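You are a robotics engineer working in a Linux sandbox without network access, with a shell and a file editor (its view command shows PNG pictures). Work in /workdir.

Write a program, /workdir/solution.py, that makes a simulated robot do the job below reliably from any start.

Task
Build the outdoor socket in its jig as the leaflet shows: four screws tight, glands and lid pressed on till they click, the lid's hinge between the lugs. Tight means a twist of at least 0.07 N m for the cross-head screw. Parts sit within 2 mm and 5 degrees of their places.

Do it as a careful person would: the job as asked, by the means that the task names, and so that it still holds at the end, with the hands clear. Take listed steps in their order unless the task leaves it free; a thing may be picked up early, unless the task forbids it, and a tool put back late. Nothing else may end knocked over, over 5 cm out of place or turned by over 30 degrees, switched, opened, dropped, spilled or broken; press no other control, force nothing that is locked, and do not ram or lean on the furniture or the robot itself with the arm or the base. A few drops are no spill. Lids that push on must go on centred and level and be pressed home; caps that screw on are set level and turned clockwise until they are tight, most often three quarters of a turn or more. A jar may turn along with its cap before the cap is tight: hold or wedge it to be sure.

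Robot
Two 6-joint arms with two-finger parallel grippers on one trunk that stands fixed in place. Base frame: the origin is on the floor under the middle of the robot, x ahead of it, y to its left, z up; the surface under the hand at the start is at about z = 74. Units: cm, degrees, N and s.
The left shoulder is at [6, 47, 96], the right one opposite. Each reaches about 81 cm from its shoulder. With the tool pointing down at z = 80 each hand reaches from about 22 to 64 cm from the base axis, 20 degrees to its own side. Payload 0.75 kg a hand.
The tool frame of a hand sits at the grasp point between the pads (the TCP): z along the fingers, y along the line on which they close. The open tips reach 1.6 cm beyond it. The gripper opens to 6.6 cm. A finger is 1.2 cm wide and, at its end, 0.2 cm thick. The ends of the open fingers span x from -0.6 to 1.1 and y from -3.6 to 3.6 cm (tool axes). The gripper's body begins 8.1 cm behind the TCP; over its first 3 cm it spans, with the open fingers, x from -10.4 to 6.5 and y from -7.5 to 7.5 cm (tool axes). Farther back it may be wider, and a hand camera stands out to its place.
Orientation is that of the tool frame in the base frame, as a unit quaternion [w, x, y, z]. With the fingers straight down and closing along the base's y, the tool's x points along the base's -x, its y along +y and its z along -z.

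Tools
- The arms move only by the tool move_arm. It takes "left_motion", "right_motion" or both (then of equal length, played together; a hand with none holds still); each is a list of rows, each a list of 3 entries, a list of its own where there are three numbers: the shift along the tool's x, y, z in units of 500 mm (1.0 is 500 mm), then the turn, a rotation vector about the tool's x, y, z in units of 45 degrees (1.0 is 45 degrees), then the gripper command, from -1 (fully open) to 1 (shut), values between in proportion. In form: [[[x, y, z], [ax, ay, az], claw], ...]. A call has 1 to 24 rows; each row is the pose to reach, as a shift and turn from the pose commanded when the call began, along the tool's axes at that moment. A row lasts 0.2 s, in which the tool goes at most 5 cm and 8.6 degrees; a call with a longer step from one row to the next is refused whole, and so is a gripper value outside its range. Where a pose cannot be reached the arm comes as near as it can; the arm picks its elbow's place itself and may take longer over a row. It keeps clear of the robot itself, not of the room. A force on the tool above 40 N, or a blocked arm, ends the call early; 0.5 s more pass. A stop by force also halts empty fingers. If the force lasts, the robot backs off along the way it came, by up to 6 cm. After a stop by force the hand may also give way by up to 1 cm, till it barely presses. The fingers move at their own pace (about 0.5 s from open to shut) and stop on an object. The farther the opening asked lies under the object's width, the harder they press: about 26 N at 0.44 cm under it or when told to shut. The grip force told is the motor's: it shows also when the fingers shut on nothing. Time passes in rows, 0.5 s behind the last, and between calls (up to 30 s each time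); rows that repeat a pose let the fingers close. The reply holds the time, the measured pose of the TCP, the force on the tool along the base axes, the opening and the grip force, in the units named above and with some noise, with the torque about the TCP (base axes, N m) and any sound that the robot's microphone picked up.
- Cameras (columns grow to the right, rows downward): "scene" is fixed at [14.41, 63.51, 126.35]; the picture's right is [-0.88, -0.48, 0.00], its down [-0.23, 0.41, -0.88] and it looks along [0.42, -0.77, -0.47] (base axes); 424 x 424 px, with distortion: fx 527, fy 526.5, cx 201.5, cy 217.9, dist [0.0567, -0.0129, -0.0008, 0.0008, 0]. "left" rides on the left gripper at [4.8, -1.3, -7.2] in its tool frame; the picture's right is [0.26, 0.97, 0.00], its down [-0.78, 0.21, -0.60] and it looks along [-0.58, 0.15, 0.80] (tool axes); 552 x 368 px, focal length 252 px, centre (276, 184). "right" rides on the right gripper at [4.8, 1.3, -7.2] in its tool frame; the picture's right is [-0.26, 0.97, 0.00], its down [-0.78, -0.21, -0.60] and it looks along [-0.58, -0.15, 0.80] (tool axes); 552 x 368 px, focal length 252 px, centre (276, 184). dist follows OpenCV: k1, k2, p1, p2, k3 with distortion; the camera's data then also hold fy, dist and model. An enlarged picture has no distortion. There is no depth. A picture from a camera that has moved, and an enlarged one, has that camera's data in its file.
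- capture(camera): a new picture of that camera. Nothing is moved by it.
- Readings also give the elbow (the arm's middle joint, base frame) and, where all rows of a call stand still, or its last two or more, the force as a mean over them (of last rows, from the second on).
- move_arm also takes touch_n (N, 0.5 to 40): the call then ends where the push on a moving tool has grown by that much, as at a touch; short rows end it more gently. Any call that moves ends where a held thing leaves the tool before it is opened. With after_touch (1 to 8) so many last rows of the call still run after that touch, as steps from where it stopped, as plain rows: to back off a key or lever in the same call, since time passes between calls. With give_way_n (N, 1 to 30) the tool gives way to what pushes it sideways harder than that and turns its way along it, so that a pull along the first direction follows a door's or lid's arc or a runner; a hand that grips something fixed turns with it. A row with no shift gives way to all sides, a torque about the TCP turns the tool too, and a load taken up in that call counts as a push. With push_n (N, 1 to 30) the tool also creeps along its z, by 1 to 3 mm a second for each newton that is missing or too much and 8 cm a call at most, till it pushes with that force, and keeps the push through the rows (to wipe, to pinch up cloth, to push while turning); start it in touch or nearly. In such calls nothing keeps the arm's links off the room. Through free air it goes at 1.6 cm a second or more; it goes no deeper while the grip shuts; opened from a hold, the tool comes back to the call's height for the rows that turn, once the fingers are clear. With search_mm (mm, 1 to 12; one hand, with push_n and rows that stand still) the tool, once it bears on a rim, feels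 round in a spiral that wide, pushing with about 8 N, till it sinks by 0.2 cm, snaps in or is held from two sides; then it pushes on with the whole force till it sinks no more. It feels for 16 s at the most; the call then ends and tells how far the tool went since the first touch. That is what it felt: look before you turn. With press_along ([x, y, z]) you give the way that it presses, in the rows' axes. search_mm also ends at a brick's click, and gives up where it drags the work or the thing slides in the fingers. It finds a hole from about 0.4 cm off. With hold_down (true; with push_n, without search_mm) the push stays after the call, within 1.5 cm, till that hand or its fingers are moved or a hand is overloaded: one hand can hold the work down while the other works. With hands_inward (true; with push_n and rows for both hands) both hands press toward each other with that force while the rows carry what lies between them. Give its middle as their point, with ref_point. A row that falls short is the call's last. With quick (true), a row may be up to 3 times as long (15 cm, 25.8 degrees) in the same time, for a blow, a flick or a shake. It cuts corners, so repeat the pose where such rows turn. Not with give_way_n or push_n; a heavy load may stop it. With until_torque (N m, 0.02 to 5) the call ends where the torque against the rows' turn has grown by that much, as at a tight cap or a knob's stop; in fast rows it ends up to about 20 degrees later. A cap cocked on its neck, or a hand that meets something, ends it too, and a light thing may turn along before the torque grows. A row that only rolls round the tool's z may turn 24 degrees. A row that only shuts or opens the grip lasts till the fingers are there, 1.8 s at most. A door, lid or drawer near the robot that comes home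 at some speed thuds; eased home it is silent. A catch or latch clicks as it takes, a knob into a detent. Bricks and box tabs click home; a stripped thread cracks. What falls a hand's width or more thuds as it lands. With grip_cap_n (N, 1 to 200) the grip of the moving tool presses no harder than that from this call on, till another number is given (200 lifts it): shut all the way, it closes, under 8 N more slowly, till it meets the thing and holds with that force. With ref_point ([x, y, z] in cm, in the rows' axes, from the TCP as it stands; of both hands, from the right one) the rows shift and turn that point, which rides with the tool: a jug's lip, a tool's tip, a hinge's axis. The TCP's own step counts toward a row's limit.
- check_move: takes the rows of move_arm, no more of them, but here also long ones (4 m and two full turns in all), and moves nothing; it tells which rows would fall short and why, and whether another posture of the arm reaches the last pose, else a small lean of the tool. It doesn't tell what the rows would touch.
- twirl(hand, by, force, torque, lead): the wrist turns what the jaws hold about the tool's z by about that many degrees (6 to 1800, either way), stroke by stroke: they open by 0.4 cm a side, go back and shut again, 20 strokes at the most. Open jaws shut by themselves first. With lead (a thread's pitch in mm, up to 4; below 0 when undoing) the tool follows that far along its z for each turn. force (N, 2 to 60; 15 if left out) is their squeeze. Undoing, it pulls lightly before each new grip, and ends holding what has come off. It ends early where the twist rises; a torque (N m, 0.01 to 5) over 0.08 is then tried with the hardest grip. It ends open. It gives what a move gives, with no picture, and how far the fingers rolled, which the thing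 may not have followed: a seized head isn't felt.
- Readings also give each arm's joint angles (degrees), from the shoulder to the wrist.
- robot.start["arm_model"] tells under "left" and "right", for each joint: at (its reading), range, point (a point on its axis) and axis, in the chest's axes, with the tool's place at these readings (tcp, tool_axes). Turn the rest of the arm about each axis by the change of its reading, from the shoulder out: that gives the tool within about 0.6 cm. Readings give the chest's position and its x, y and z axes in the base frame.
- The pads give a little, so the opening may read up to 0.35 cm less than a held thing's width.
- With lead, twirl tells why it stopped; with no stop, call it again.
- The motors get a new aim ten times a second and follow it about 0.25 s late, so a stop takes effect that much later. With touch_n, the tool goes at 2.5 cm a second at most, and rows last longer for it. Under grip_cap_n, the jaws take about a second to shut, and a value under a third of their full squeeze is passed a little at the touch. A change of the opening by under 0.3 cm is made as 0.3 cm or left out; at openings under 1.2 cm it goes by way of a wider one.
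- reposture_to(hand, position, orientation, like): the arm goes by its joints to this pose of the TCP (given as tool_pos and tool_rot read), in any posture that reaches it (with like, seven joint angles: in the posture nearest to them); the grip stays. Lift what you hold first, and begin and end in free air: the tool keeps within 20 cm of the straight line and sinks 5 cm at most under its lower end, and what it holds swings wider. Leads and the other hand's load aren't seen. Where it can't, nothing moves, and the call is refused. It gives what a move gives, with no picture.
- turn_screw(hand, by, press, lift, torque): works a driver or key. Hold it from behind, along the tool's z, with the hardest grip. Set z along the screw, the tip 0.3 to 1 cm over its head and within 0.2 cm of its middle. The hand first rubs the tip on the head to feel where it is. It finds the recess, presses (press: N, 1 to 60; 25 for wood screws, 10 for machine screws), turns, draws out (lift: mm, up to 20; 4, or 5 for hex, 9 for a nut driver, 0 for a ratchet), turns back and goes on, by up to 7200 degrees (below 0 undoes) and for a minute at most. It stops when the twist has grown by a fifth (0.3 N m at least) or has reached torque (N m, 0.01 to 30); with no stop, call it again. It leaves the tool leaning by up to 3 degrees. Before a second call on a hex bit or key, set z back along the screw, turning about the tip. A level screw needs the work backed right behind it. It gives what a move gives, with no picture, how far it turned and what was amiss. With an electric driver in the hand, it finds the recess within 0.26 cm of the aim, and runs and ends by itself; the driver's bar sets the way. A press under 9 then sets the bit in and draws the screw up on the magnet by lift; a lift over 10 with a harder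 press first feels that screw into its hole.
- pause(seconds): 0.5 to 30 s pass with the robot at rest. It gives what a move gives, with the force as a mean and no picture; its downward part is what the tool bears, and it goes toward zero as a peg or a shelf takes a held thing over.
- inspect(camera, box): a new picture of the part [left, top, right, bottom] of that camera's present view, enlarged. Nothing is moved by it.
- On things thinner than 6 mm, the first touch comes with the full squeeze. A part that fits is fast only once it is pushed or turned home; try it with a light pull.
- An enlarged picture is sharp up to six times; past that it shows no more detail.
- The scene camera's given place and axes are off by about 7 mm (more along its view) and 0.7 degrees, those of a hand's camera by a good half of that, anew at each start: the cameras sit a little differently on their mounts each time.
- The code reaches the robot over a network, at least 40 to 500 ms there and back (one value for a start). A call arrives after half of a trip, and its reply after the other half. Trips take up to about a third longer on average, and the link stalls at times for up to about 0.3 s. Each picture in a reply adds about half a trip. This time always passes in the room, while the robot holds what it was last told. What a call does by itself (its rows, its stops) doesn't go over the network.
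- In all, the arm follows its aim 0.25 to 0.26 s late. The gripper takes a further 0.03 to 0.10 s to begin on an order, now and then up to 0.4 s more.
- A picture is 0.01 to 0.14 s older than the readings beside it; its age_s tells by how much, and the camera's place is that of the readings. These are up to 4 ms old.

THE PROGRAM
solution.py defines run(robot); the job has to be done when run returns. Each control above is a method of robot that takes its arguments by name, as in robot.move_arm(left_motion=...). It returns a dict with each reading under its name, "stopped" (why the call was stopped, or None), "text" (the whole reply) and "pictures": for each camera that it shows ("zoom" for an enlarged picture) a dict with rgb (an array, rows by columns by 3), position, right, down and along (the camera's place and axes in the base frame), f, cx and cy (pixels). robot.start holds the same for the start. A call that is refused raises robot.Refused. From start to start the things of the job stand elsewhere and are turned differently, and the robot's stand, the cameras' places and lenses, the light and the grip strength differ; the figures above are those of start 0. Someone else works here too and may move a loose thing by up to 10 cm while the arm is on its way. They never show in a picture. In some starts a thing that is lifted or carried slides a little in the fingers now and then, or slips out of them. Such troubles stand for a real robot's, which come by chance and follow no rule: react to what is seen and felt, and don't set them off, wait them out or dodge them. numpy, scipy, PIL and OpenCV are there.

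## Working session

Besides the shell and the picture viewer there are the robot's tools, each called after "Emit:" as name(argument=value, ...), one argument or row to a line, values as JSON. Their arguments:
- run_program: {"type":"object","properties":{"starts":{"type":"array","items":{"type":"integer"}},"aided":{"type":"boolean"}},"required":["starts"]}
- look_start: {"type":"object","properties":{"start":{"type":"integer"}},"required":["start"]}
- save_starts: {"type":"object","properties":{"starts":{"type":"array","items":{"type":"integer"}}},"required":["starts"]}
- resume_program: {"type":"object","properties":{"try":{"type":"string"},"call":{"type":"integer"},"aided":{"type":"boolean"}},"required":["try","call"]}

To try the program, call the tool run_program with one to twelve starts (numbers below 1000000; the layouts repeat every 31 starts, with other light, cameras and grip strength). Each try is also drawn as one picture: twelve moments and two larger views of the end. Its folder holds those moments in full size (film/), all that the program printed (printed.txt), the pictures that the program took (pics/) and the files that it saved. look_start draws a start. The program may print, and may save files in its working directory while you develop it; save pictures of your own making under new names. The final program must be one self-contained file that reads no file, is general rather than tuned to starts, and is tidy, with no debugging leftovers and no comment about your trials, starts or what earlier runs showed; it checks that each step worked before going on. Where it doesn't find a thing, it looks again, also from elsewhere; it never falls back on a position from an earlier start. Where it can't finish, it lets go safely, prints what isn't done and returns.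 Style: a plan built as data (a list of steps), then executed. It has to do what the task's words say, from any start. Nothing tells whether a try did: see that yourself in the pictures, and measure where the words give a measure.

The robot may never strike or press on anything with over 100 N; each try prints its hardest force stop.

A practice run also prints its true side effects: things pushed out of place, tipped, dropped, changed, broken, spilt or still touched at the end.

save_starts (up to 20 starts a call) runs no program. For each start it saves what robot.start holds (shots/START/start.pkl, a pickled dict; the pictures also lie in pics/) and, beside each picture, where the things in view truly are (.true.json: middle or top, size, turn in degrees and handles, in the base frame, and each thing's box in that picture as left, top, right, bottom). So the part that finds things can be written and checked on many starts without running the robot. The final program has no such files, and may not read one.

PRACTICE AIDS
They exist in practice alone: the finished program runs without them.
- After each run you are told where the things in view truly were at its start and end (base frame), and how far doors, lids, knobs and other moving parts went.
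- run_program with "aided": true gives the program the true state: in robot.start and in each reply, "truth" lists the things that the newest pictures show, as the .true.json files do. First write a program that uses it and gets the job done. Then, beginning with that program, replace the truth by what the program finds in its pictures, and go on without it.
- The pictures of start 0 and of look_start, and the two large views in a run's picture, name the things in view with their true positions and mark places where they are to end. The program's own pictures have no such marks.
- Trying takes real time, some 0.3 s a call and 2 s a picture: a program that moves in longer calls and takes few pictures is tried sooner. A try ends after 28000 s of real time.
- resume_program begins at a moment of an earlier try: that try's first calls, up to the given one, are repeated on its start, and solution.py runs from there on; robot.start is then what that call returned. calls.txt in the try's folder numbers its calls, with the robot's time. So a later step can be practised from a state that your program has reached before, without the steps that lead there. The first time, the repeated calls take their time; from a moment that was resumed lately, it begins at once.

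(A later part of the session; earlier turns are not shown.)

Emit:
run_program(
  starts=[182,166,167,169,170,171,172,173,174,175,176,177],
  aided=true,
)

```text
start 182: the program ran to its end; ended at 2503 s after 1490 calls; force stops 0; side effects: none; picture: runs/067_start182/film.png
truly, at the start (base frame, cm): large socket box middle [33.8, 13.8, 76.5], turned 65.0 degrees; terminal strip middle [62.8, -10.8, 74.7], turned 36.0 degrees; large gasket middle [59.6, 31.1, 75.4], turned -99.0 degrees; large socket insert middle [39.4, -3.4, 76.2], turned -38.0 degrees; large cable gland middle [44.3, -20.1, 75.5], turned 86.0 degrees; large cable gland middle [43.8, -27.3, 75.5], turned 86.0 degrees; cross-head screw middle [40.3, -18.0, 75.2], turned 86.0 degrees; cross-head screw middle [40.0, -21.6, 75.2], turned 86.0 degrees; cross-head screw middle [39.7, -25.2, 75.2], turned 86.0 degrees; cross-head screw middle [39.5, -28.8, 75.2], turned 86.0 degrees; large socket lid middle [46.9, 17.9, 74.6], turned 146.0 degrees; electric cross screwdriver middle [58.8, -20.9, 89.9], turned -74.0 degrees; screw stand middle [42.0, -23.6, 74.6], turned -94.0 degrees; way bar (green end pushed in: it drives in; red: o middle [58.4, -21.0, 84.8], slid to 0.5 (shut -0.5, open 0.5); electric cross screwdriver shaft middle [58.9, -20.9, 79.5], turned to -0.0 degrees (shut 0.0, open 360.0); cross screwdriver middle [61.2, -28.9, 84.1], turned -74.0 degrees
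truly, at the end (base frame, cm): large socket box middle [50.4, -5.0, 77.9], turned 89.0 degrees; large gasket middle [50.4, -5.0, 80.5], turned 179.0 degrees; large socket insert middle [50.5, -5.0, 79.9], turned -90.0 degrees; large cable gland middle [50.5, -1.7, 77.3], turned -1.0 degrees; large cable gland middle [50.3, -8.3, 77.3], turned -1.0 degrees; cross-head screw middle [52.7, -2.8, 80.4], turned -165.0 degrees; cross-head screw middle [52.6, -7.3, 80.4], turned -125.0 degrees; cross-head screw middle [48.2, -2.7, 80.4], turned 139.0 degrees; large socket lid middle [20.1, 5.4, 77.2], turned -2.0 degrees; screw stand middle [42.0, -23.4, 74.6], turned -95.0 degrees; spring clip middle [45.4, 43.4, 77.7], turned -90.0 degrees; electric cross screwdriver middle [59.5, -20.9, 89.9], turned -48.0 degrees; spring clip middle [45.4, 47.8, 77.7], turned -90.0 degrees; cross screwdriver middle [61.3, -28.8, 84.1], turned -75.0 degrees; way bar (green end pushed in: it drives in; red: o middle [59.0, -21.1, 84.8], slid to 0.5 (shut -0.5, open 0.5); pillar thumb nut middle [45.4, 52.2, 76.7], turned 90.0 degrees
truly, parts that move: way bar (green end pushed in: it drives in; red: o slides from -5 (shut) to 5 (open) mm: 5 at the start, 5 to 5 on the way, 5 at the end; electric cross screwdriver shaft turns from 0 (shut) to 360 (open) degrees: -0 at the start, -9907.3 to -0 on the way, -9907.3 at the end
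TROUBLE in 13 drive screw 1 tight : the right arm cannot go straight to where it should
TROUBLE in 18 press the lid on : could not find the lid
TROUBLE in 18 press the lid on : could not find the lid
TROUBLE in 18 press the lid on : could not find the lid
TROUBLE in 18 press the lid on : could not find the lid
TROUBLE in 18 press the lid on : could not find the lid
TROUBLE in 18 press the lid on : could not find the lid
TROUBLE in 18 press the lid on : could not find the lid

start 166: the program ran to its end; ended at 1578 s after 894 calls; force stops 0; side effects: none; picture: runs/067_start166/film.png
truly, at the start (base frame, cm): large socket box middle [48.7, 5.1, 76.5], turned -105.0 degrees; terminal strip middle [37.7, 18.6, 74.7], turned 130.0 degrees; large gasket middle [47.0, 23.8, 75.4], turned -66.0 degrees; large socket insert middle [39.4, -22.7, 76.2], turned -21.0 degrees; large cable gland middle [54.1, -24.4, 75.5], turned 87.0 degrees; large cable gland middle [53.7, -31.5, 75.5], turned 87.0 degrees; large socket lid middle [59.5, 15.1, 74.6], turned 176.0 degrees; gasket rest middle [47.0, 23.8, 74.6], turned -66.0 degrees; electric cross screwdriver middle [62.1, -27.5, 89.9], turned -90.0 degrees; way bar (green end pushed in: it drives in; red: o middle [61.6, -27.5, 84.8], slid to 0.5 (shut -0.5, open 0.5); screw stand middle [51.9, -27.9, 74.6], turned -93.0 degrees; cross screwdriver middle [62.2, -35.8, 84.1], turned -90.0 degrees; spring clip middle [45.4, 38.4, 77.7], turned -90.0 degrees; electric cross screwdriver shaft middle [62.2, -27.5, 79.5], turned to -0.0 degrees (shut 0.0, open 360.0); tool block middle [62.2, -31.7, 77.5], turned -90.0 degrees; terminal cover middle [55.9, 34.5, 75.0], turned -90.0 degrees
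truly, at the end (base frame, cm): large socket box middle [50.4, -10.0, 77.9], turned -90.0 degrees; terminal strip middle [50.4, -10.0, 76.4], turned 0.0 degrees; large gasket middle [50.4, -10.0, 80.5], turned -90.0 degrees; large socket insert middle [50.5, -10.0, 79.9], turned -90.0 degrees; large cable gland middle [50.4, -6.8, 77.3], turned 0.0 degrees; large cable gland middle [50.4, -13.3, 77.3], turned 0.0 degrees; cross-head screw middle [52.7, -7.7, 80.4], turned -107.0 degrees; cross-head screw middle [52.7, -12.3, 80.4], turned -63.0 degrees; cross-head screw middle [48.1, -7.7, 80.4], turned -140.0 degrees; cross-head screw middle [48.1, -12.3, 80.4], turned -104.0 degrees; large socket lid middle [50.4, -10.0, 81.6], turned -90.0 degrees; spring clip middle [45.4, 38.4, 77.7], turned -90.0 degrees; spring clip middle [45.4, 42.8, 77.7], turned -90.0 degrees; pillar thumb nut middle [45.4, 47.2, 76.7], turned 90.0 degrees; gasket rest middle [46.9, 23.8, 74.6], turned -66.0 degrees; electric cross screwdriver middle [62.3, -27.4, 89.9], turned -92.0 degrees
truly, parts that move: way bar (green end pushed in: it drives in; red: o slides from -5 (shut) to 5 (open) mm: 5 at the start, 5 to 5 on the way, 5 at the end; electric cross screwdriver shaft turns from 0 (shut) to 360 (open) degrees: -0 at the start, -9523.7 to -0 on the way, -9522.7 at the end
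ALL DONE

start 167: the program ran to its end; ended at 1915 s after 1092 calls; force stops 4, the hardest at 59 N; side effects: none; picture: runs/067_start167/film.png
truly, at the start (base frame, cm): large socket box middle [38.4, -6.4, 76.5], turned -95.0 degrees; terminal strip middle [57.0, 5.2, 74.7], turned -121.0 degrees; large gasket middle [36.1, 21.7, 75.4], turned -87.0 degrees; large socket insert middle [38.8, 9.2, 76.2], turned -34.0 degrees; large cable gland middle [50.4, -20.4, 75.5], turned 85.0 degrees; large cable gland middle [49.7, -27.6, 75.5], turned 85.0 degrees; cross-head screw middle [46.4, -18.2, 75.2], turned 85.0 degrees; cross-head screw middle [46.0, -21.8, 75.2], turned 85.0 degrees; cross-head screw middle [45.7, -25.4, 75.2], turned 85.0 degrees; cross-head screw middle [45.4, -29.0, 75.2], turned 85.0 degrees; large socket lid middle [48.8, 25.8, 74.6], turned -80.0 degrees; electric cross screwdriver middle [60.2, -22.3, 89.9], turned -96.0 degrees; way bar (green end pushed in: it drives in; red: o middle [59.8, -22.3, 84.8], slid to 0.5 (shut -0.5, open 0.5); cross screwdriver middle [59.4, -30.6, 84.1], turned -96.0 degrees; screw stand middle [48.1, -23.9, 74.6], turned -95.0 degrees; gasket rest middle [36.1, 21.7, 74.6], turned -87.0 degrees
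truly, at the end (base frame, cm): large socket box middle [50.4, -5.0, 77.9], turned -89.0 degrees; terminal strip middle [50.3, -5.0, 76.4], turned 0.0 degrees; large gasket middle [50.3, -5.1, 80.5], turned 0.0 degrees; large socket insert middle [50.5, -5.0, 79.9], turned -90.0 degrees; large cable gland middle [50.3, -1.7, 77.3], turned 1.0 degrees; cross-head screw middle [58.9, -12.3, 74.3], turned -90.0 degrees; cross-head screw middle [44.8, -29.0, 75.2], turned 100.0 degrees; large socket lid middle [48.8, 25.8, 74.6], turned -80.0 degrees; gasket rest middle [36.0, 21.7, 74.6], turned -87.0 degrees; screw stand middle [47.3, -30.5, 74.6], turned -81.0 degrees; spring clip middle [45.4, 43.4, 77.7], turned -90.0 degrees; electric cross screwdriver middle [60.4, -22.2, 89.9], turned -83.0 degrees; cross screwdriver middle [59.4, -30.7, 84.1], turned -96.0 degrees; spring clip middle [45.4, 47.8, 77.7], turned -90.0 degrees; way bar (green end pushed in: it drives in; red: o middle [59.8, -22.3, 84.9], slid to 0.5 (shut -0.5, open 0.5); pillar thumb nut middle [45.4, 52.2, 76.7], turned 90.0 degrees
truly, parts that move: way bar (green end pushed in: it drives in; red: o slides from -5 (shut) to 5 (open) mm: 5 at the start, 5 to 5 on the way, 5 at the end; electric cross screwdriver shaft turns from 0 (shut) to 360 (open) degrees: -0 at the start, -236.5 to 1.3 on the way, -236.5 at the end
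TROUBLE in 8 set the insert on the gasket : the insert slipped out of the fingers
TROUBLE in 9 stand screw 1 in its hole : screw 1 does not go into its hole
TROUBLE in 9 stand screw 1 in its hole : the screw 1 cannot be lined up
TROUBLE in 9 stand screw 1 in its hole : the right arm was stopped: stopped in row 1 (right hand): the force on the tool passed its limit at 40 N (the readings are from after the stop); the commanded pose is now the measured one
TROUBLE in 9 stand screw 1 in its hole : the right arm was stopped on its way: stopped in row 12 (right hand): the force on the tool passed its limit at 40 N (the readings are from after the stop); the commanded pose is now the measured one
TROUBLE in 9 stand screw 1 in its hole : the right arm was stopped on its way: stopped in row 18 (right hand): the force on the tool passed its limit at 59 N (the readings are from after the stop); the commanded pose is now the measured one
TROUBLE in 9 stand screw 1 in its hole : the right arm was stopped: stopped in row 4 (right hand): the force on the tool passed its limit at 42 N (the readings are from after the stop); the commanded pose is now the measured one
TROUBLE in 9 stand screw 1 in its hole : the screw 1 slipped out of the fingers

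start 169: the program ran to its end; ended at 1497 s after 866 calls; force stops 0; side effects: none; picture: runs/067_start169/film.png
truly, at the start (base frame, cm): large socket box middle [37.6, 3.3, 76.5], turned 36.0 degrees; terminal strip middle [58.9, 5.9, 74.7], turned -68.0 degrees; large gasket middle [46.7, 27.1, 75.4], turned -81.0 degrees; large socket insert middle [39.5, 16.9, 76.2], turned 11.0 degrees; large cable gland middle [41.5, -18.2, 75.5], turned 64.0 degrees; large cable gland middle [38.3, -24.6, 75.5], turned 64.0 degrees; cross-head screw middle [38.5, -14.7, 75.2], turned 64.0 degrees; cross-head screw middle [36.9, -17.9, 75.2], turned 64.0 degrees; cross-head screw middle [35.3, -21.2, 75.2], turned 64.0 degrees; cross-head screw middle [33.8, -24.4, 75.2], turned 64.0 degrees; large socket lid middle [56.8, 17.2, 74.6], turned -67.0 degrees; gasket rest middle [46.7, 27.1, 74.6], turned -81.0 degrees; screw stand middle [38.0, -20.6, 74.6], turned -116.0 degrees; spring clip middle [45.4, 43.4, 77.7], turned -90.0 degrees; electric cross screwdriver middle [62.0, -20.3, 89.9], turned -89.0 degrees; terminal cover middle [55.9, 39.5, 75.0], turned -90.0 degrees
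truly, at the end (base frame, cm): large socket box middle [50.4, -4.9, 77.9], turned 90.0 degrees; large gasket middle [50.4, -4.9, 80.5], turned 180.0 degrees; large socket insert middle [50.6, -5.0, 79.9], turned -90.0 degrees; large cable gland middle [50.4, -1.7, 77.3], turned 0.0 degrees; large cable gland middle [50.4, -8.2, 77.3], turned -180.0 degrees; cross-head screw middle [52.7, -2.6, 80.4], turned -140.0 degrees; cross-head screw middle [52.7, -7.2, 80.4], turned -162.0 degrees; cross-head screw middle [48.1, -2.7, 80.4], turned 88.0 degrees; cross-head screw middle [48.1, -7.2, 80.4], turned 120.0 degrees; large socket lid middle [50.5, -5.0, 81.6], turned -90.0 degrees; screw stand middle [38.1, -20.3, 74.6], turned -116.0 degrees; spring clip middle [45.4, 43.4, 77.7], turned -90.0 degrees; gasket rest middle [46.6, 27.0, 74.6], turned -81.0 degrees; spring clip middle [45.4, 47.8, 77.7], turned -90.0 degrees; electric cross screwdriver middle [62.2, -20.0, 89.9], turned -88.0 degrees; cross screwdriver middle [62.3, -28.6, 84.1], turned -89.0 degrees
truly, parts that move: way bar (green end pushed in: it drives in; red: o slides from -5 (shut) to 5 (open) mm: 5 at the start, 5 to 5 on the way, 5 at the end; electric cross screwdriver shaft turns from 0 (shut) to 360 (open) degrees: -0 at the start, -9548.5 to -0 on the way, -9547.7 at the end
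ALL DONE

start 170: the program ran to its end; ended at 1820 s after 916 calls; force stops 0; side effects: none; picture: runs/067_start170/film.png
truly, at the start (base frame, cm): large socket box middle [34.5, 2.6, 76.5], turned 46.0 degrees; terminal strip middle [56.9, 0.4, 74.7], turned 47.0 degrees; large gasket middle [44.5, 13.0, 75.4], turned -90.0 degrees; large socket insert middle [64.0, 25.2, 76.2], turned 179.0 degrees; large cable gland middle [41.9, -30.4, 75.5], turned 57.0 degrees; large cable gland middle [37.9, -36.5, 75.5], turned 57.0 degrees; cross-head screw middle [39.4, -26.6, 75.2], turned 57.0 degrees; cross-head screw middle [37.4, -29.6, 75.2], turned 57.0 degrees; cross-head screw middle [35.4, -32.6, 75.2], turned 57.0 degrees; cross-head screw middle [33.4, -35.7, 75.2], turned 57.0 degrees; large socket lid middle [55.0, 16.0, 74.6], turned 122.0 degrees; electric cross screwdriver middle [58.1, -29.1, 89.9], turned -89.0 degrees; gasket rest middle [44.5, 13.0, 74.6], turned -90.0 degrees; screw stand middle [38.2, -32.4, 74.6], turned -123.0 degrees; way bar (green end pushed in: it drives in; red: o middle [57.6, -29.1, 84.8], slid to 0.5 (shut -0.5, open 0.5); cross screwdriver middle [58.4, -37.5, 84.1], turned -89.0 degrees
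truly, at the end (base frame, cm): large socket box middle [50.4, -15.0, 77.9], turned -90.0 degrees; terminal strip middle [50.4, -15.0, 76.4], turned 0.0 degrees; large gasket middle [50.4, -15.1, 80.5], turned -90.0 degrees; large socket insert middle [50.5, -15.0, 79.9], turned -90.0 degrees; large cable gland middle [50.5, -11.8, 77.3], turned 180.0 degrees; large cable gland middle [50.4, -18.3, 77.3], turned 180.0 degrees; cross-head screw middle [52.7, -12.8, 80.4], turned 176.0 degrees; cross-head screw middle [52.7, -17.3, 80.4], turned 157.0 degrees; cross-head screw middle [48.2, -12.8, 80.4], turned -39.0 degrees; cross-head screw middle [48.2, -17.3, 80.4], turned 137.0 degrees; large socket lid middle [50.4, -15.0, 81.6], turned -90.0 degrees; screw stand middle [38.1, -32.2, 74.6], turned -124.0 degrees; spring clip middle [45.4, 33.4, 77.7], turned -90.0 degrees; spring clip middle [45.4, 37.8, 77.7], turned -90.0 degrees; electric cross screwdriver middle [58.3, -29.1, 89.9], turned -84.0 degrees; pillar thumb nut middle [45.4, 42.2, 76.7], turned 90.0 degrees
truly, parts that move: way bar (green end pushed in: it drives in; red: o slides from -5 (shut) to 5 (open) mm: 5 at the start, 5 to 5 on the way, 5 at the end; electric cross screwdriver shaft turns from 0 (shut) to 360 (open) degrees: -0 at the start, -9958.4 to -0 on the way, -9958.4 at the end
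TROUBLE in 7 lay the gasket on the box : the gasket slipped out of the fingers
TROUBLE in 7 lay the gasket on the box : the gasket slipped out of the fingers
TROUBLE in 9 stand screw 1 in its hole : the screw 1 slipped out of the fingers
ALL DONE

start 171: the program ran to its end; ended at 1709 s after 943 calls; force stops 0; side effects: none; picture: runs/067_start171/film.png
truly, at the start (base frame, cm): large socket box middle [30.8, 3.9, 76.5], turned 41.0 degrees; terminal strip middle [50.5, 17.2, 74.7], turned -91.0 degrees; large gasket middle [38.2, 30.4, 75.4], turned -73.0 degrees; large socket insert middle [59.6, -10.0, 76.2], turned 35.0 degrees; large cable gland middle [43.3, -19.3, 75.5], turned 69.0 degrees; large cable gland middle [40.7, -26.1, 75.5], turned 69.0 degrees; cross-head screw middle [40.0, -16.2, 75.2], turned 69.0 degrees; cross-head screw middle [38.7, -19.5, 75.2], turned 69.0 degrees; cross-head screw middle [37.4, -22.9, 75.2], turned 69.0 degrees; cross-head screw middle [36.2, -26.3, 75.2], turned 69.0 degrees; large socket lid middle [55.9, 9.5, 74.6], turned 80.0 degrees; screw stand middle [40.1, -22.1, 74.6], turned -111.0 degrees; electric cross screwdriver middle [58.6, -22.7, 89.9], turned -78.0 degrees; way bar (green end pushed in: it drives in; red: o middle [58.2, -22.7, 84.8], slid to 0.5 (shut -0.5, open 0.5); cross screwdriver middle [60.5, -30.8, 84.1], turned -78.0 degrees; electric cross screwdriver shaft middle [58.7, -22.6, 79.5], turned to -0.0 degrees (shut 0.0, open 360.0)
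truly, at the end (base frame, cm): large socket box middle [50.4, -5.0, 77.9], turned -90.0 degrees; terminal strip middle [50.4, -5.0, 76.4], turned -180.0 degrees; large gasket middle [50.4, -5.1, 80.5], turned 90.0 degrees; large socket insert middle [50.5, -5.1, 79.9], turned -90.0 degrees; large cable gland middle [50.4, -1.8, 77.3], turned 0.0 degrees; large cable gland middle [50.4, -8.3, 77.3], turned -180.0 degrees; cross-head screw middle [52.7, -2.8, 80.4], turned -71.0 degrees; cross-head screw middle [52.7, -7.3, 80.4], turned -146.0 degrees; cross-head screw middle [48.1, -2.8, 80.4], turned 116.0 degrees; cross-head screw middle [48.2, -7.3, 80.4], turned 119.0 degrees; large socket lid middle [50.4, -5.1, 81.6], turned -89.0 degrees; gasket rest middle [38.1, 30.5, 74.6], turned -73.0 degrees; screw stand middle [40.0, -22.1, 74.6], turned -111.0 degrees; electric cross screwdriver middle [58.5, -22.5, 89.9], turned -88.0 degrees; spring clip middle [45.4, 43.4, 77.7], turned -90.0 degrees; spring clip middle [45.4, 47.8, 77.7], turned -90.0 degrees
truly, parts that move: way bar (green end pushed in: it drives in; red: o slides from -5 (shut) to 5 (open) mm: 5 at the start, 5 to 5 on the way, 5 at the end; electric cross screwdriver shaft turns from 0 (shut) to 360 (open) degrees: -0 at the start, -9701.3 to 1.4 on the way, -9700.2 at the end
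ALL DONE

start 172: the program ran to its end; ended at 1391 s after 884 calls; force stops 0; side effects: none; picture: runs/067_start172/film.png
truly, at the start (base frame, cm): large socket box middle [37.1, 7.0, 76.5], turned 173.0 degrees; terminal strip middle [36.1, -5.3, 74.7], turned -89.0 degrees; large gasket middle [38.3, 21.4, 75.4], turned -92.0 degrees; large socket insert middle [25.8, 16.9, 76.2], turned 119.0 degrees; large cable gland middle [42.1, -23.5, 75.5], turned 86.0 degrees; large cable gland middle [41.6, -30.7, 75.5], turned 86.0 degrees; cross-head screw middle [38.0, -21.4, 75.2], turned 86.0 degrees; cross-head screw middle [37.7, -25.0, 75.2], turned 86.0 degrees; cross-head screw middle [37.5, -28.6, 75.2], turned 86.0 degrees; cross-head screw middle [37.3, -32.2, 75.2], turned 86.0 degrees; large socket lid middle [52.8, 19.8, 74.6], turned 173.0 degrees; screw stand middle [39.8, -27.1, 74.6], turned -94.0 degrees; electric cross screwdriver middle [63.1, -25.4, 89.9], turned -110.0 degrees; cross screwdriver middle [60.3, -33.2, 84.1], turned -110.0 degrees; way bar (green end pushed in: it drives in; red: o middle [62.6, -25.2, 84.8], slid to 0.5 (shut -0.5, open 0.5); electric cross screwdriver shaft middle [63.2, -25.4, 79.5], turned to -0.0 degrees (shut 0.0, open 360.0)
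truly, at the end (base frame, cm): large socket box middle [50.4, -4.9, 77.9], turned 90.0 degrees; terminal strip middle [50.3, -5.0, 76.4], turned 0.0 degrees; large gasket middle [50.4, -5.0, 80.5], turned 0.0 degrees; large socket insert middle [50.5, -4.9, 79.9], turned -90.0 degrees; large cable gland middle [50.4, -1.7, 77.3], turned 0.0 degrees; large cable gland middle [50.4, -8.2, 77.3], turned 180.0 degrees; cross-head screw middle [52.7, -2.7, 80.4], turned -173.0 degrees; cross-head screw middle [52.7, -7.2, 80.4], turned -160.0 degrees; cross-head screw middle [48.1, -2.6, 80.4], turned 138.0 degrees; cross-head screw middle [48.1, -7.2, 80.4], turned 68.0 degrees; large socket lid middle [50.4, -4.9, 81.6], turned -90.0 degrees; screw stand middle [39.7, -27.0, 74.6], turned -94.0 degrees; gasket rest middle [38.3, 21.4, 74.6], turned -92.0 degrees; spring clip middle [45.4, 43.4, 77.7], turned -90.0 degrees; spring clip middle [45.4, 47.8, 77.7], turned -90.0 degrees; cross screwdriver middle [60.2, -33.3, 84.1], turned -109.0 degrees
truly, parts that move: way bar (green end pushed in: it drives in; red: o slides from -5 (shut) to 5 (open) mm: 5 at the start, 5 to 5 on the way, 5 at the end; electric cross screwdriver shaft turns from 0 (shut) to 360 (open) degrees: -0 at the start, -9679.7 to -0 on the way, -9677.4 at the end
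TROUBLE in 7 lay the gasket on the box : the gasket slipped out of the fingers
TROUBLE in 8 set the insert on the gasket : the insert slipped out of the fingers
ALL DONE

start 173: the program ran to its end; ended at 1449 s after 858 calls; force stops 0; side effects: none; picture: runs/067_start173/film.png
truly, at the start (base frame, cm): large socket box middle [41.2, 9.0, 76.5], turned 131.0 degrees; terminal strip middle [38.4, -3.5, 74.7], turned 76.0 degrees; large gasket middle [44.5, 32.6, 75.4], turned -95.0 degrees; large socket insert middle [36.5, -11.1, 76.2], turned 169.0 degrees; large cable gland middle [45.9, -25.0, 75.5], turned 96.0 degrees; large cable gland middle [46.6, -32.2, 75.5], turned 96.0 degrees; cross-head screw middle [41.6, -23.6, 75.2], turned 96.0 degrees; cross-head screw middle [41.9, -27.2, 75.2], turned 96.0 degrees; cross-head screw middle [42.3, -30.8, 75.2], turned 96.0 degrees; cross-head screw middle [42.7, -34.4, 75.2], turned 96.0 degrees; large socket lid middle [46.6, 22.0, 74.6], turned 105.0 degrees; electric cross screwdriver middle [60.5, -20.8, 89.9], turned -88.0 degrees; way bar (green end pushed in: it drives in; red: o middle [60.0, -20.8, 84.8], slid to 0.5 (shut -0.5, open 0.5); gasket rest middle [44.5, 32.6, 74.6], turned -95.0 degrees; screw stand middle [44.3, -28.9, 74.6], turned -84.0 degrees; cross screwdriver middle [60.8, -29.1, 84.1], turned -88.0 degrees
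truly, at the end (base frame, cm): large socket box middle [50.4, -5.0, 77.9], turned 90.0 degrees; terminal strip middle [50.3, -5.1, 76.4], turned 0.0 degrees; large gasket middle [50.4, -5.0, 80.5], turned 90.0 degrees; large socket insert middle [50.5, -5.0, 79.9], turned -90.0 degrees; large cable gland middle [50.4, -1.8, 77.3], turned 0.0 degrees; large cable gland middle [50.4, -8.3, 77.3], turned 0.0 degrees; cross-head screw middle [52.7, -2.8, 80.4], turned -163.0 degrees; cross-head screw middle [52.7, -7.3, 80.4], turned -119.0 degrees; cross-head screw middle [48.1, -2.8, 80.4], turned 157.0 degrees; cross-head screw middle [48.1, -7.3, 80.4], turned 160.0 degrees; large socket lid middle [50.4, -5.0, 81.6], turned -89.0 degrees; screw stand middle [44.2, -28.8, 74.6], turned -86.0 degrees; spring clip middle [45.4, 43.4, 77.7], turned -90.0 degrees; gasket rest middle [44.5, 32.6, 74.6], turned -94.0 degrees; electric cross screwdriver middle [60.5, -20.5, 89.9], turned -75.0 degrees; spring clip middle [45.4, 47.8, 77.7], turned -90.0 degrees
truly, parts that move: way bar (green end pushed in: it drives in; red: o slides from -5 (shut) to 5 (open) mm: 5 at the start, 5 to 5 on the way, 5 at the end; electric cross screwdriver shaft turns from 0 (shut) to 360 (open) degrees: -0 at the start, -9840.4 to 2.5 on the way, -9840.4 at the end
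ALL DONE

start 174: the program ran to its end; ended at 1703 s after 1022 calls; force stops 0; side effects: none; picture: runs/067_start174/film.png
truly, at the start (base frame, cm): large socket box middle [39.6, 9.2, 76.5], turned 72.0 degrees; terminal strip middle [50.0, 10.8, 74.7], turned -69.0 degrees; large gasket middle [43.9, 32.4, 75.4], turned -105.0 degrees; large socket insert middle [34.0, -5.7, 76.2], turned 160.0 degrees; large cable gland middle [45.4, -20.5, 75.5], turned 60.0 degrees; large cable gland middle [41.9, -26.7, 75.5], turned 60.0 degrees; cross-head screw middle [42.7, -16.8, 75.2], turned 60.0 degrees; large socket lid middle [61.8, 6.3, 74.6], turned -27.0 degrees; gasket rest middle [43.9, 32.4, 74.6], turned -105.0 degrees; screw stand middle [41.9, -22.7, 74.6], turned -120.0 degrees; electric cross screwdriver middle [60.0, -21.7, 89.9], turned -86.0 degrees; spring clip middle [45.4, 43.4, 77.7], turned -90.0 degrees; way bar (green end pushed in: it drives in; red: o middle [59.5, -21.7, 84.8], slid to 0.5 (shut -0.5, open 0.5); terminal cover middle [55.9, 39.5, 75.0], turned -90.0 degrees; cross screwdriver middle [60.8, -30.0, 84.1], turned -86.0 degrees; spring clip middle [45.4, 47.8, 77.7], turned -90.0 degrees
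truly, at the end (base frame, cm): large socket box middle [50.4, -5.0, 77.9], turned 90.0 degrees; terminal strip middle [50.4, -4.9, 76.4], turned 0.0 degrees; large gasket middle [50.4, -5.0, 80.5], turned 90.0 degrees; large socket insert middle [50.5, -5.0, 79.9], turned -90.0 degrees; large cable gland middle [50.4, -1.7, 77.3], turned 0.0 degrees; large cable gland middle [50.4, -8.2, 77.3], turned 180.0 degrees; cross-head screw middle [52.7, -2.7, 80.4], turned -79.0 degrees; cross-head screw middle [52.7, -7.3, 80.4], turned -174.0 degrees; cross-head screw middle [48.2, -2.7, 80.4], turned 119.0 degrees; cross-head screw middle [48.1, -7.2, 80.4], turned 43.0 degrees; large socket lid middle [50.4, -5.0, 81.6], turned -90.0 degrees; screw stand middle [41.7, -22.6, 74.6], turned -120.0 degrees; gasket rest middle [43.8, 32.4, 74.6], turned -105.0 degrees; spring clip middle [45.4, 43.4, 77.7], turned -90.0 degrees; electric cross screwdriver middle [60.2, -21.4, 89.9], turned -85.0 degrees; spring clip middle [45.4, 47.8, 77.7], turned -90.0 degrees
truly, parts that move: way bar (green end pushed in: it drives in; red: o slides from -5 (shut) to 5 (open) mm: 5 at the start, 5 to 5 on the way, 5 at the end; electric cross screwdriver shaft turns from 0 (shut) to 360 (open) degrees: -0 at the start, -9518.3 to 0.7 on the way, -9518.3 at the end
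TROUBLE in 4 lay the terminal strip into its pocket : the terminal strip slipped out of the fingers
TROUBLE in 18 press the lid on : the lid slipped out of the fingers
ALL DONE

start 175: the program ran to its end; ended at 1380 s after 831 calls; force stops 0; side effects: none; picture: runs/067_start175/film.png
truly, at the start (base frame, cm): large socket box middle [45.0, 11.2, 76.5], turned -150.0 degrees; terminal strip middle [51.6, -14.2, 74.7], turned 73.0 degrees; large gasket middle [43.1, 26.4, 75.4], turned -70.0 degrees; large socket insert middle [55.5, 6.8, 76.2], turned 149.0 degrees; large cable gland middle [37.7, -15.6, 75.5], turned 89.0 degrees; large cable gland middle [37.5, -22.8, 75.5], turned 89.0 degrees; cross-head screw middle [33.6, -13.7, 75.2], turned 89.0 degrees; cross-head screw middle [33.5, -17.3, 75.2], turned 89.0 degrees; cross-head screw middle [33.4, -20.9, 75.2], turned 89.0 degrees; cross-head screw middle [33.3, -24.5, 75.2], turned 89.0 degrees; large socket lid middle [55.0, 16.7, 74.6], turned 153.0 degrees; screw stand middle [35.6, -19.3, 74.6], turned -91.0 degrees; electric cross screwdriver middle [60.8, -23.6, 89.9], turned -90.0 degrees; gasket rest middle [43.1, 26.4, 74.6], turned -70.0 degrees; way bar (green end pushed in: it drives in; red: o middle [60.4, -23.6, 84.8], slid to 0.5 (shut -0.5, open 0.5); cross screwdriver middle [60.9, -31.9, 84.1], turned -90.0 degrees
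truly, at the end (base frame, cm): large socket box middle [50.4, -5.0, 77.9], turned 90.0 degrees; terminal strip middle [50.3, -5.0, 76.4], turned 0.0 degrees; large gasket middle [50.4, -5.0, 80.5], turned 90.0 degrees; large socket insert middle [50.5, -5.0, 79.9], turned -90.0 degrees; large cable gland middle [50.4, -1.8, 77.3], turned 180.0 degrees; large cable gland middle [50.4, -8.3, 77.3], turned 180.0 degrees; cross-head screw middle [52.7, -2.7, 80.4], turned -120.0 degrees; cross-head screw middle [52.7, -7.3, 80.4], turned -151.0 degrees; cross-head screw middle [48.1, -2.7, 80.4], turned 121.0 degrees; cross-head screw middle [48.1, -7.3, 80.4], turned 55.0 degrees; large socket lid middle [50.4, -5.0, 81.6], turned -90.0 degrees; screw stand middle [35.6, -18.5, 74.6], turned -92.0 degrees; gasket rest middle [43.0, 26.5, 74.6], turned -70.0 degrees; spring clip middle [45.4, 43.4, 77.7], turned -90.0 degrees; spring clip middle [45.4, 47.8, 77.7], turned -90.0 degrees; electric cross screwdriver middle [61.0, -23.4, 89.9], turned -89.0 degrees
truly, parts that move: way bar (green end pushed in: it drives in; red: o slides from -5 (shut) to 5 (open) mm: 5 at the start, 5 to 5 on the way, 5 at the end; electric cross screwdriver shaft turns from 0 (shut) to 360 (open) degrees: -0 at the start, -9533.3 to -0 on the way, -9533.3 at the end
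ALL DONE

start 176: the program ran to its end; ended at 1712 s after 1007 calls; force stops 0; side effects: none; picture: runs/067_start176/film.png
truly, at the start (base frame, cm): large socket box middle [31.8, -1.4, 76.5], turned 115.0 degrees; terminal strip middle [32.6, 13.7, 74.7], turned 153.0 degrees; large gasket middle [46.1, 27.3, 75.4], turned -121.0 degrees; large socket insert middle [48.7, 7.6, 76.2], turned -157.0 degrees; large cable gland middle [35.5, -18.9, 75.5], turned 114.0 degrees; large cable gland middle [38.4, -25.5, 75.5], turned 114.0 degrees; cross-head screw middle [30.9, -19.0, 75.2], turned 114.0 degrees; cross-head screw middle [32.4, -22.3, 75.2], turned 114.0 degrees; cross-head screw middle [33.8, -25.6, 75.2], turned 114.0 degrees; cross-head screw middle [35.3, -28.9, 75.2], turned 114.0 degrees; large socket lid middle [49.8, 16.6, 74.6], turned 2.0 degrees; gasket rest middle [46.1, 27.3, 74.6], turned -121.0 degrees; electric cross screwdriver middle [58.4, -20.4, 89.9], turned -87.0 degrees; screw stand middle [35.2, -23.1, 74.6], turned -66.0 degrees; way bar (green end pushed in: it drives in; red: o middle [57.9, -20.4, 84.8], slid to 0.5 (shut -0.5, open 0.5); cross screwdriver middle [58.9, -28.7, 84.1], turned -87.0 degrees
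truly, at the end (base frame, cm): large socket box middle [50.4, -4.9, 77.9], turned -90.0 degrees; large gasket middle [50.4, -4.9, 80.5], turned -180.0 degrees; large socket insert middle [50.5, -4.9, 79.9], turned -90.0 degrees; large cable gland middle [50.4, -1.7, 77.3], turned 0.0 degrees; large cable gland middle [50.4, -8.2, 77.3], turned 0.0 degrees; cross-head screw middle [52.7, -2.7, 80.4], turned 165.0 degrees; cross-head screw middle [52.7, -7.2, 80.4], turned 88.0 degrees; cross-head screw middle [48.1, -2.7, 80.4], turned -4.0 degrees; cross-head screw middle [48.1, -7.2, 80.4], turned 165.0 degrees; large socket lid middle [50.4, -4.9, 81.6], turned -90.0 degrees; screw stand middle [35.4, -23.6, 74.6], turned -66.0 degrees; spring clip middle [45.4, 43.4, 77.7], turned -90.0 degrees; electric cross screwdriver middle [58.1, -20.2, 89.9], turned -88.0 degrees; gasket rest middle [46.0, 27.2, 74.6], turned -121.0 degrees; cross screwdriver middle [58.6, -28.7, 84.1], turned -86.0 degrees; spring clip middle [45.4, 47.8, 77.7], turned -90.0 degrees
truly, parts that move: way bar (green end pushed in: it drives in; red: o slides from -5 (shut) to 5 (open) mm: 5 at the start, 5 to 5 on the way, 5 at the end; electric cross screwdriver shaft turns from 0 (shut) to 360 (open) degrees: -0 at the start, -9822.5 to -0 on the way, -9822.5 at the end
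ALL DONE

start 177: the program ran to its end; ended at 1716 s after 1000 calls; force stops 0; side effects: none; picture: runs/067_start177/film.png
truly, at the start (base frame, cm): large socket box middle [34.4, 4.2, 76.5], turned 102.0 degrees; terminal strip middle [56.1, 9.0, 74.7], turned -132.0 degrees; large gasket middle [53.9, 28.0, 75.4], turned -68.0 degrees; large socket insert middle [30.8, 19.7, 76.2], turned -6.0 degrees; large cable gland middle [48.4, -23.5, 75.5], turned 96.0 degrees; large cable gland middle [49.1, -30.7, 75.5], turned 96.0 degrees; cross-head screw middle [44.0, -22.1, 75.2], turned 96.0 degrees; large socket lid middle [47.2, 10.1, 74.6], turned 146.0 degrees; electric cross screwdriver middle [60.4, -20.2, 89.9], turned -99.0 degrees; cross screwdriver middle [59.1, -28.4, 84.1], turned -99.0 degrees; way bar (green end pushed in: it drives in; red: o middle [59.9, -20.1, 84.8], slid to 0.5 (shut -0.5, open 0.5); screw stand middle [46.8, -27.4, 74.6], turned -84.0 degrees; tool block middle [59.8, -24.4, 77.5], turned -99.0 degrees
truly, at the end (base frame, cm): large socket box middle [50.4, -5.0, 77.9], turned 90.0 degrees; terminal strip middle [50.4, -5.0, 76.4], turned -180.0 degrees; large gasket middle [50.4, -5.0, 80.5], turned 0.0 degrees; large socket insert middle [50.5, -5.0, 79.9], turned -90.0 degrees; large cable gland middle [50.4, -1.8, 77.3], turned 0.0 degrees; large cable gland middle [50.4, -8.3, 77.3], turned 0.0 degrees; cross-head screw middle [52.7, -2.8, 80.4], turned -169.0 degrees; cross-head screw middle [52.7, -7.3, 80.4], turned -98.0 degrees; cross-head screw middle [48.2, -2.8, 80.4], turned 22.0 degrees; cross-head screw middle [48.1, -7.3, 80.4], turned -149.0 degrees; large socket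 lid middle [50.4, -5.0, 81.6], turned -89.0 degrees; spring clip middle [45.4, 43.4, 77.7], turned -90.0 degrees; screw stand middle [46.6, -27.3, 74.6], turned -84.0 degrees; spring clip middle [45.4, 47.8, 77.7], turned -90.0 degrees; cross screwdriver middle [59.1, -28.4, 84.1], turned -99.0 degrees; electric cross screwdriver middle [60.5, -20.0, 89.9], turned -97.0 degrees
truly, parts that move: way bar (green end pushed in: it drives in; red: o slides from -5 (shut) to 5 (open) mm: 5 at the start, 5 to 5 on the way, 5 at the end; electric cross screwdriver shaft turns from 0 (shut) to 360 (open) degrees: -0 at the start, -9656.9 to -0 on the way, -9656.9 at the end
ALL DONE
```

```bash
cd /workdir; ls runs | tail -15; wc -l src/*.py; cat dev/sh.sh
```

```text
065_start178
065_start184
066_start161
067_start166
067_start167
067_start169
067_start170
067_start171
067_start172
067_start173
067_start174
067_start175
067_start176
067_start177
067_start182
    97 src/10_geom.py
   144 src/20_shape.py
   232 src/30_vision.py
   140 src/40_parts.py
   353 src/50_arm.py
   361 src/60_cell.py
   335 src/70_eyes.py
   209 src/80_hands.py
   135 src/83_driver.py
   410 src/85_job.py
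    21 src/88_plan.py
    22 src/90_run.py
  2459 total
#!/bin/bash
# sh.sh run from_step [to_step]
awk "/^STEP $2 /,/^STEP ${3:-$(($2+1))} /" runs/$1/dev.txt | grep -v 'chi\|jaws\|doubt\|settle\|feel\|MARK\|wriggle\|sees jig' | cut -c1-${W:-210}
```

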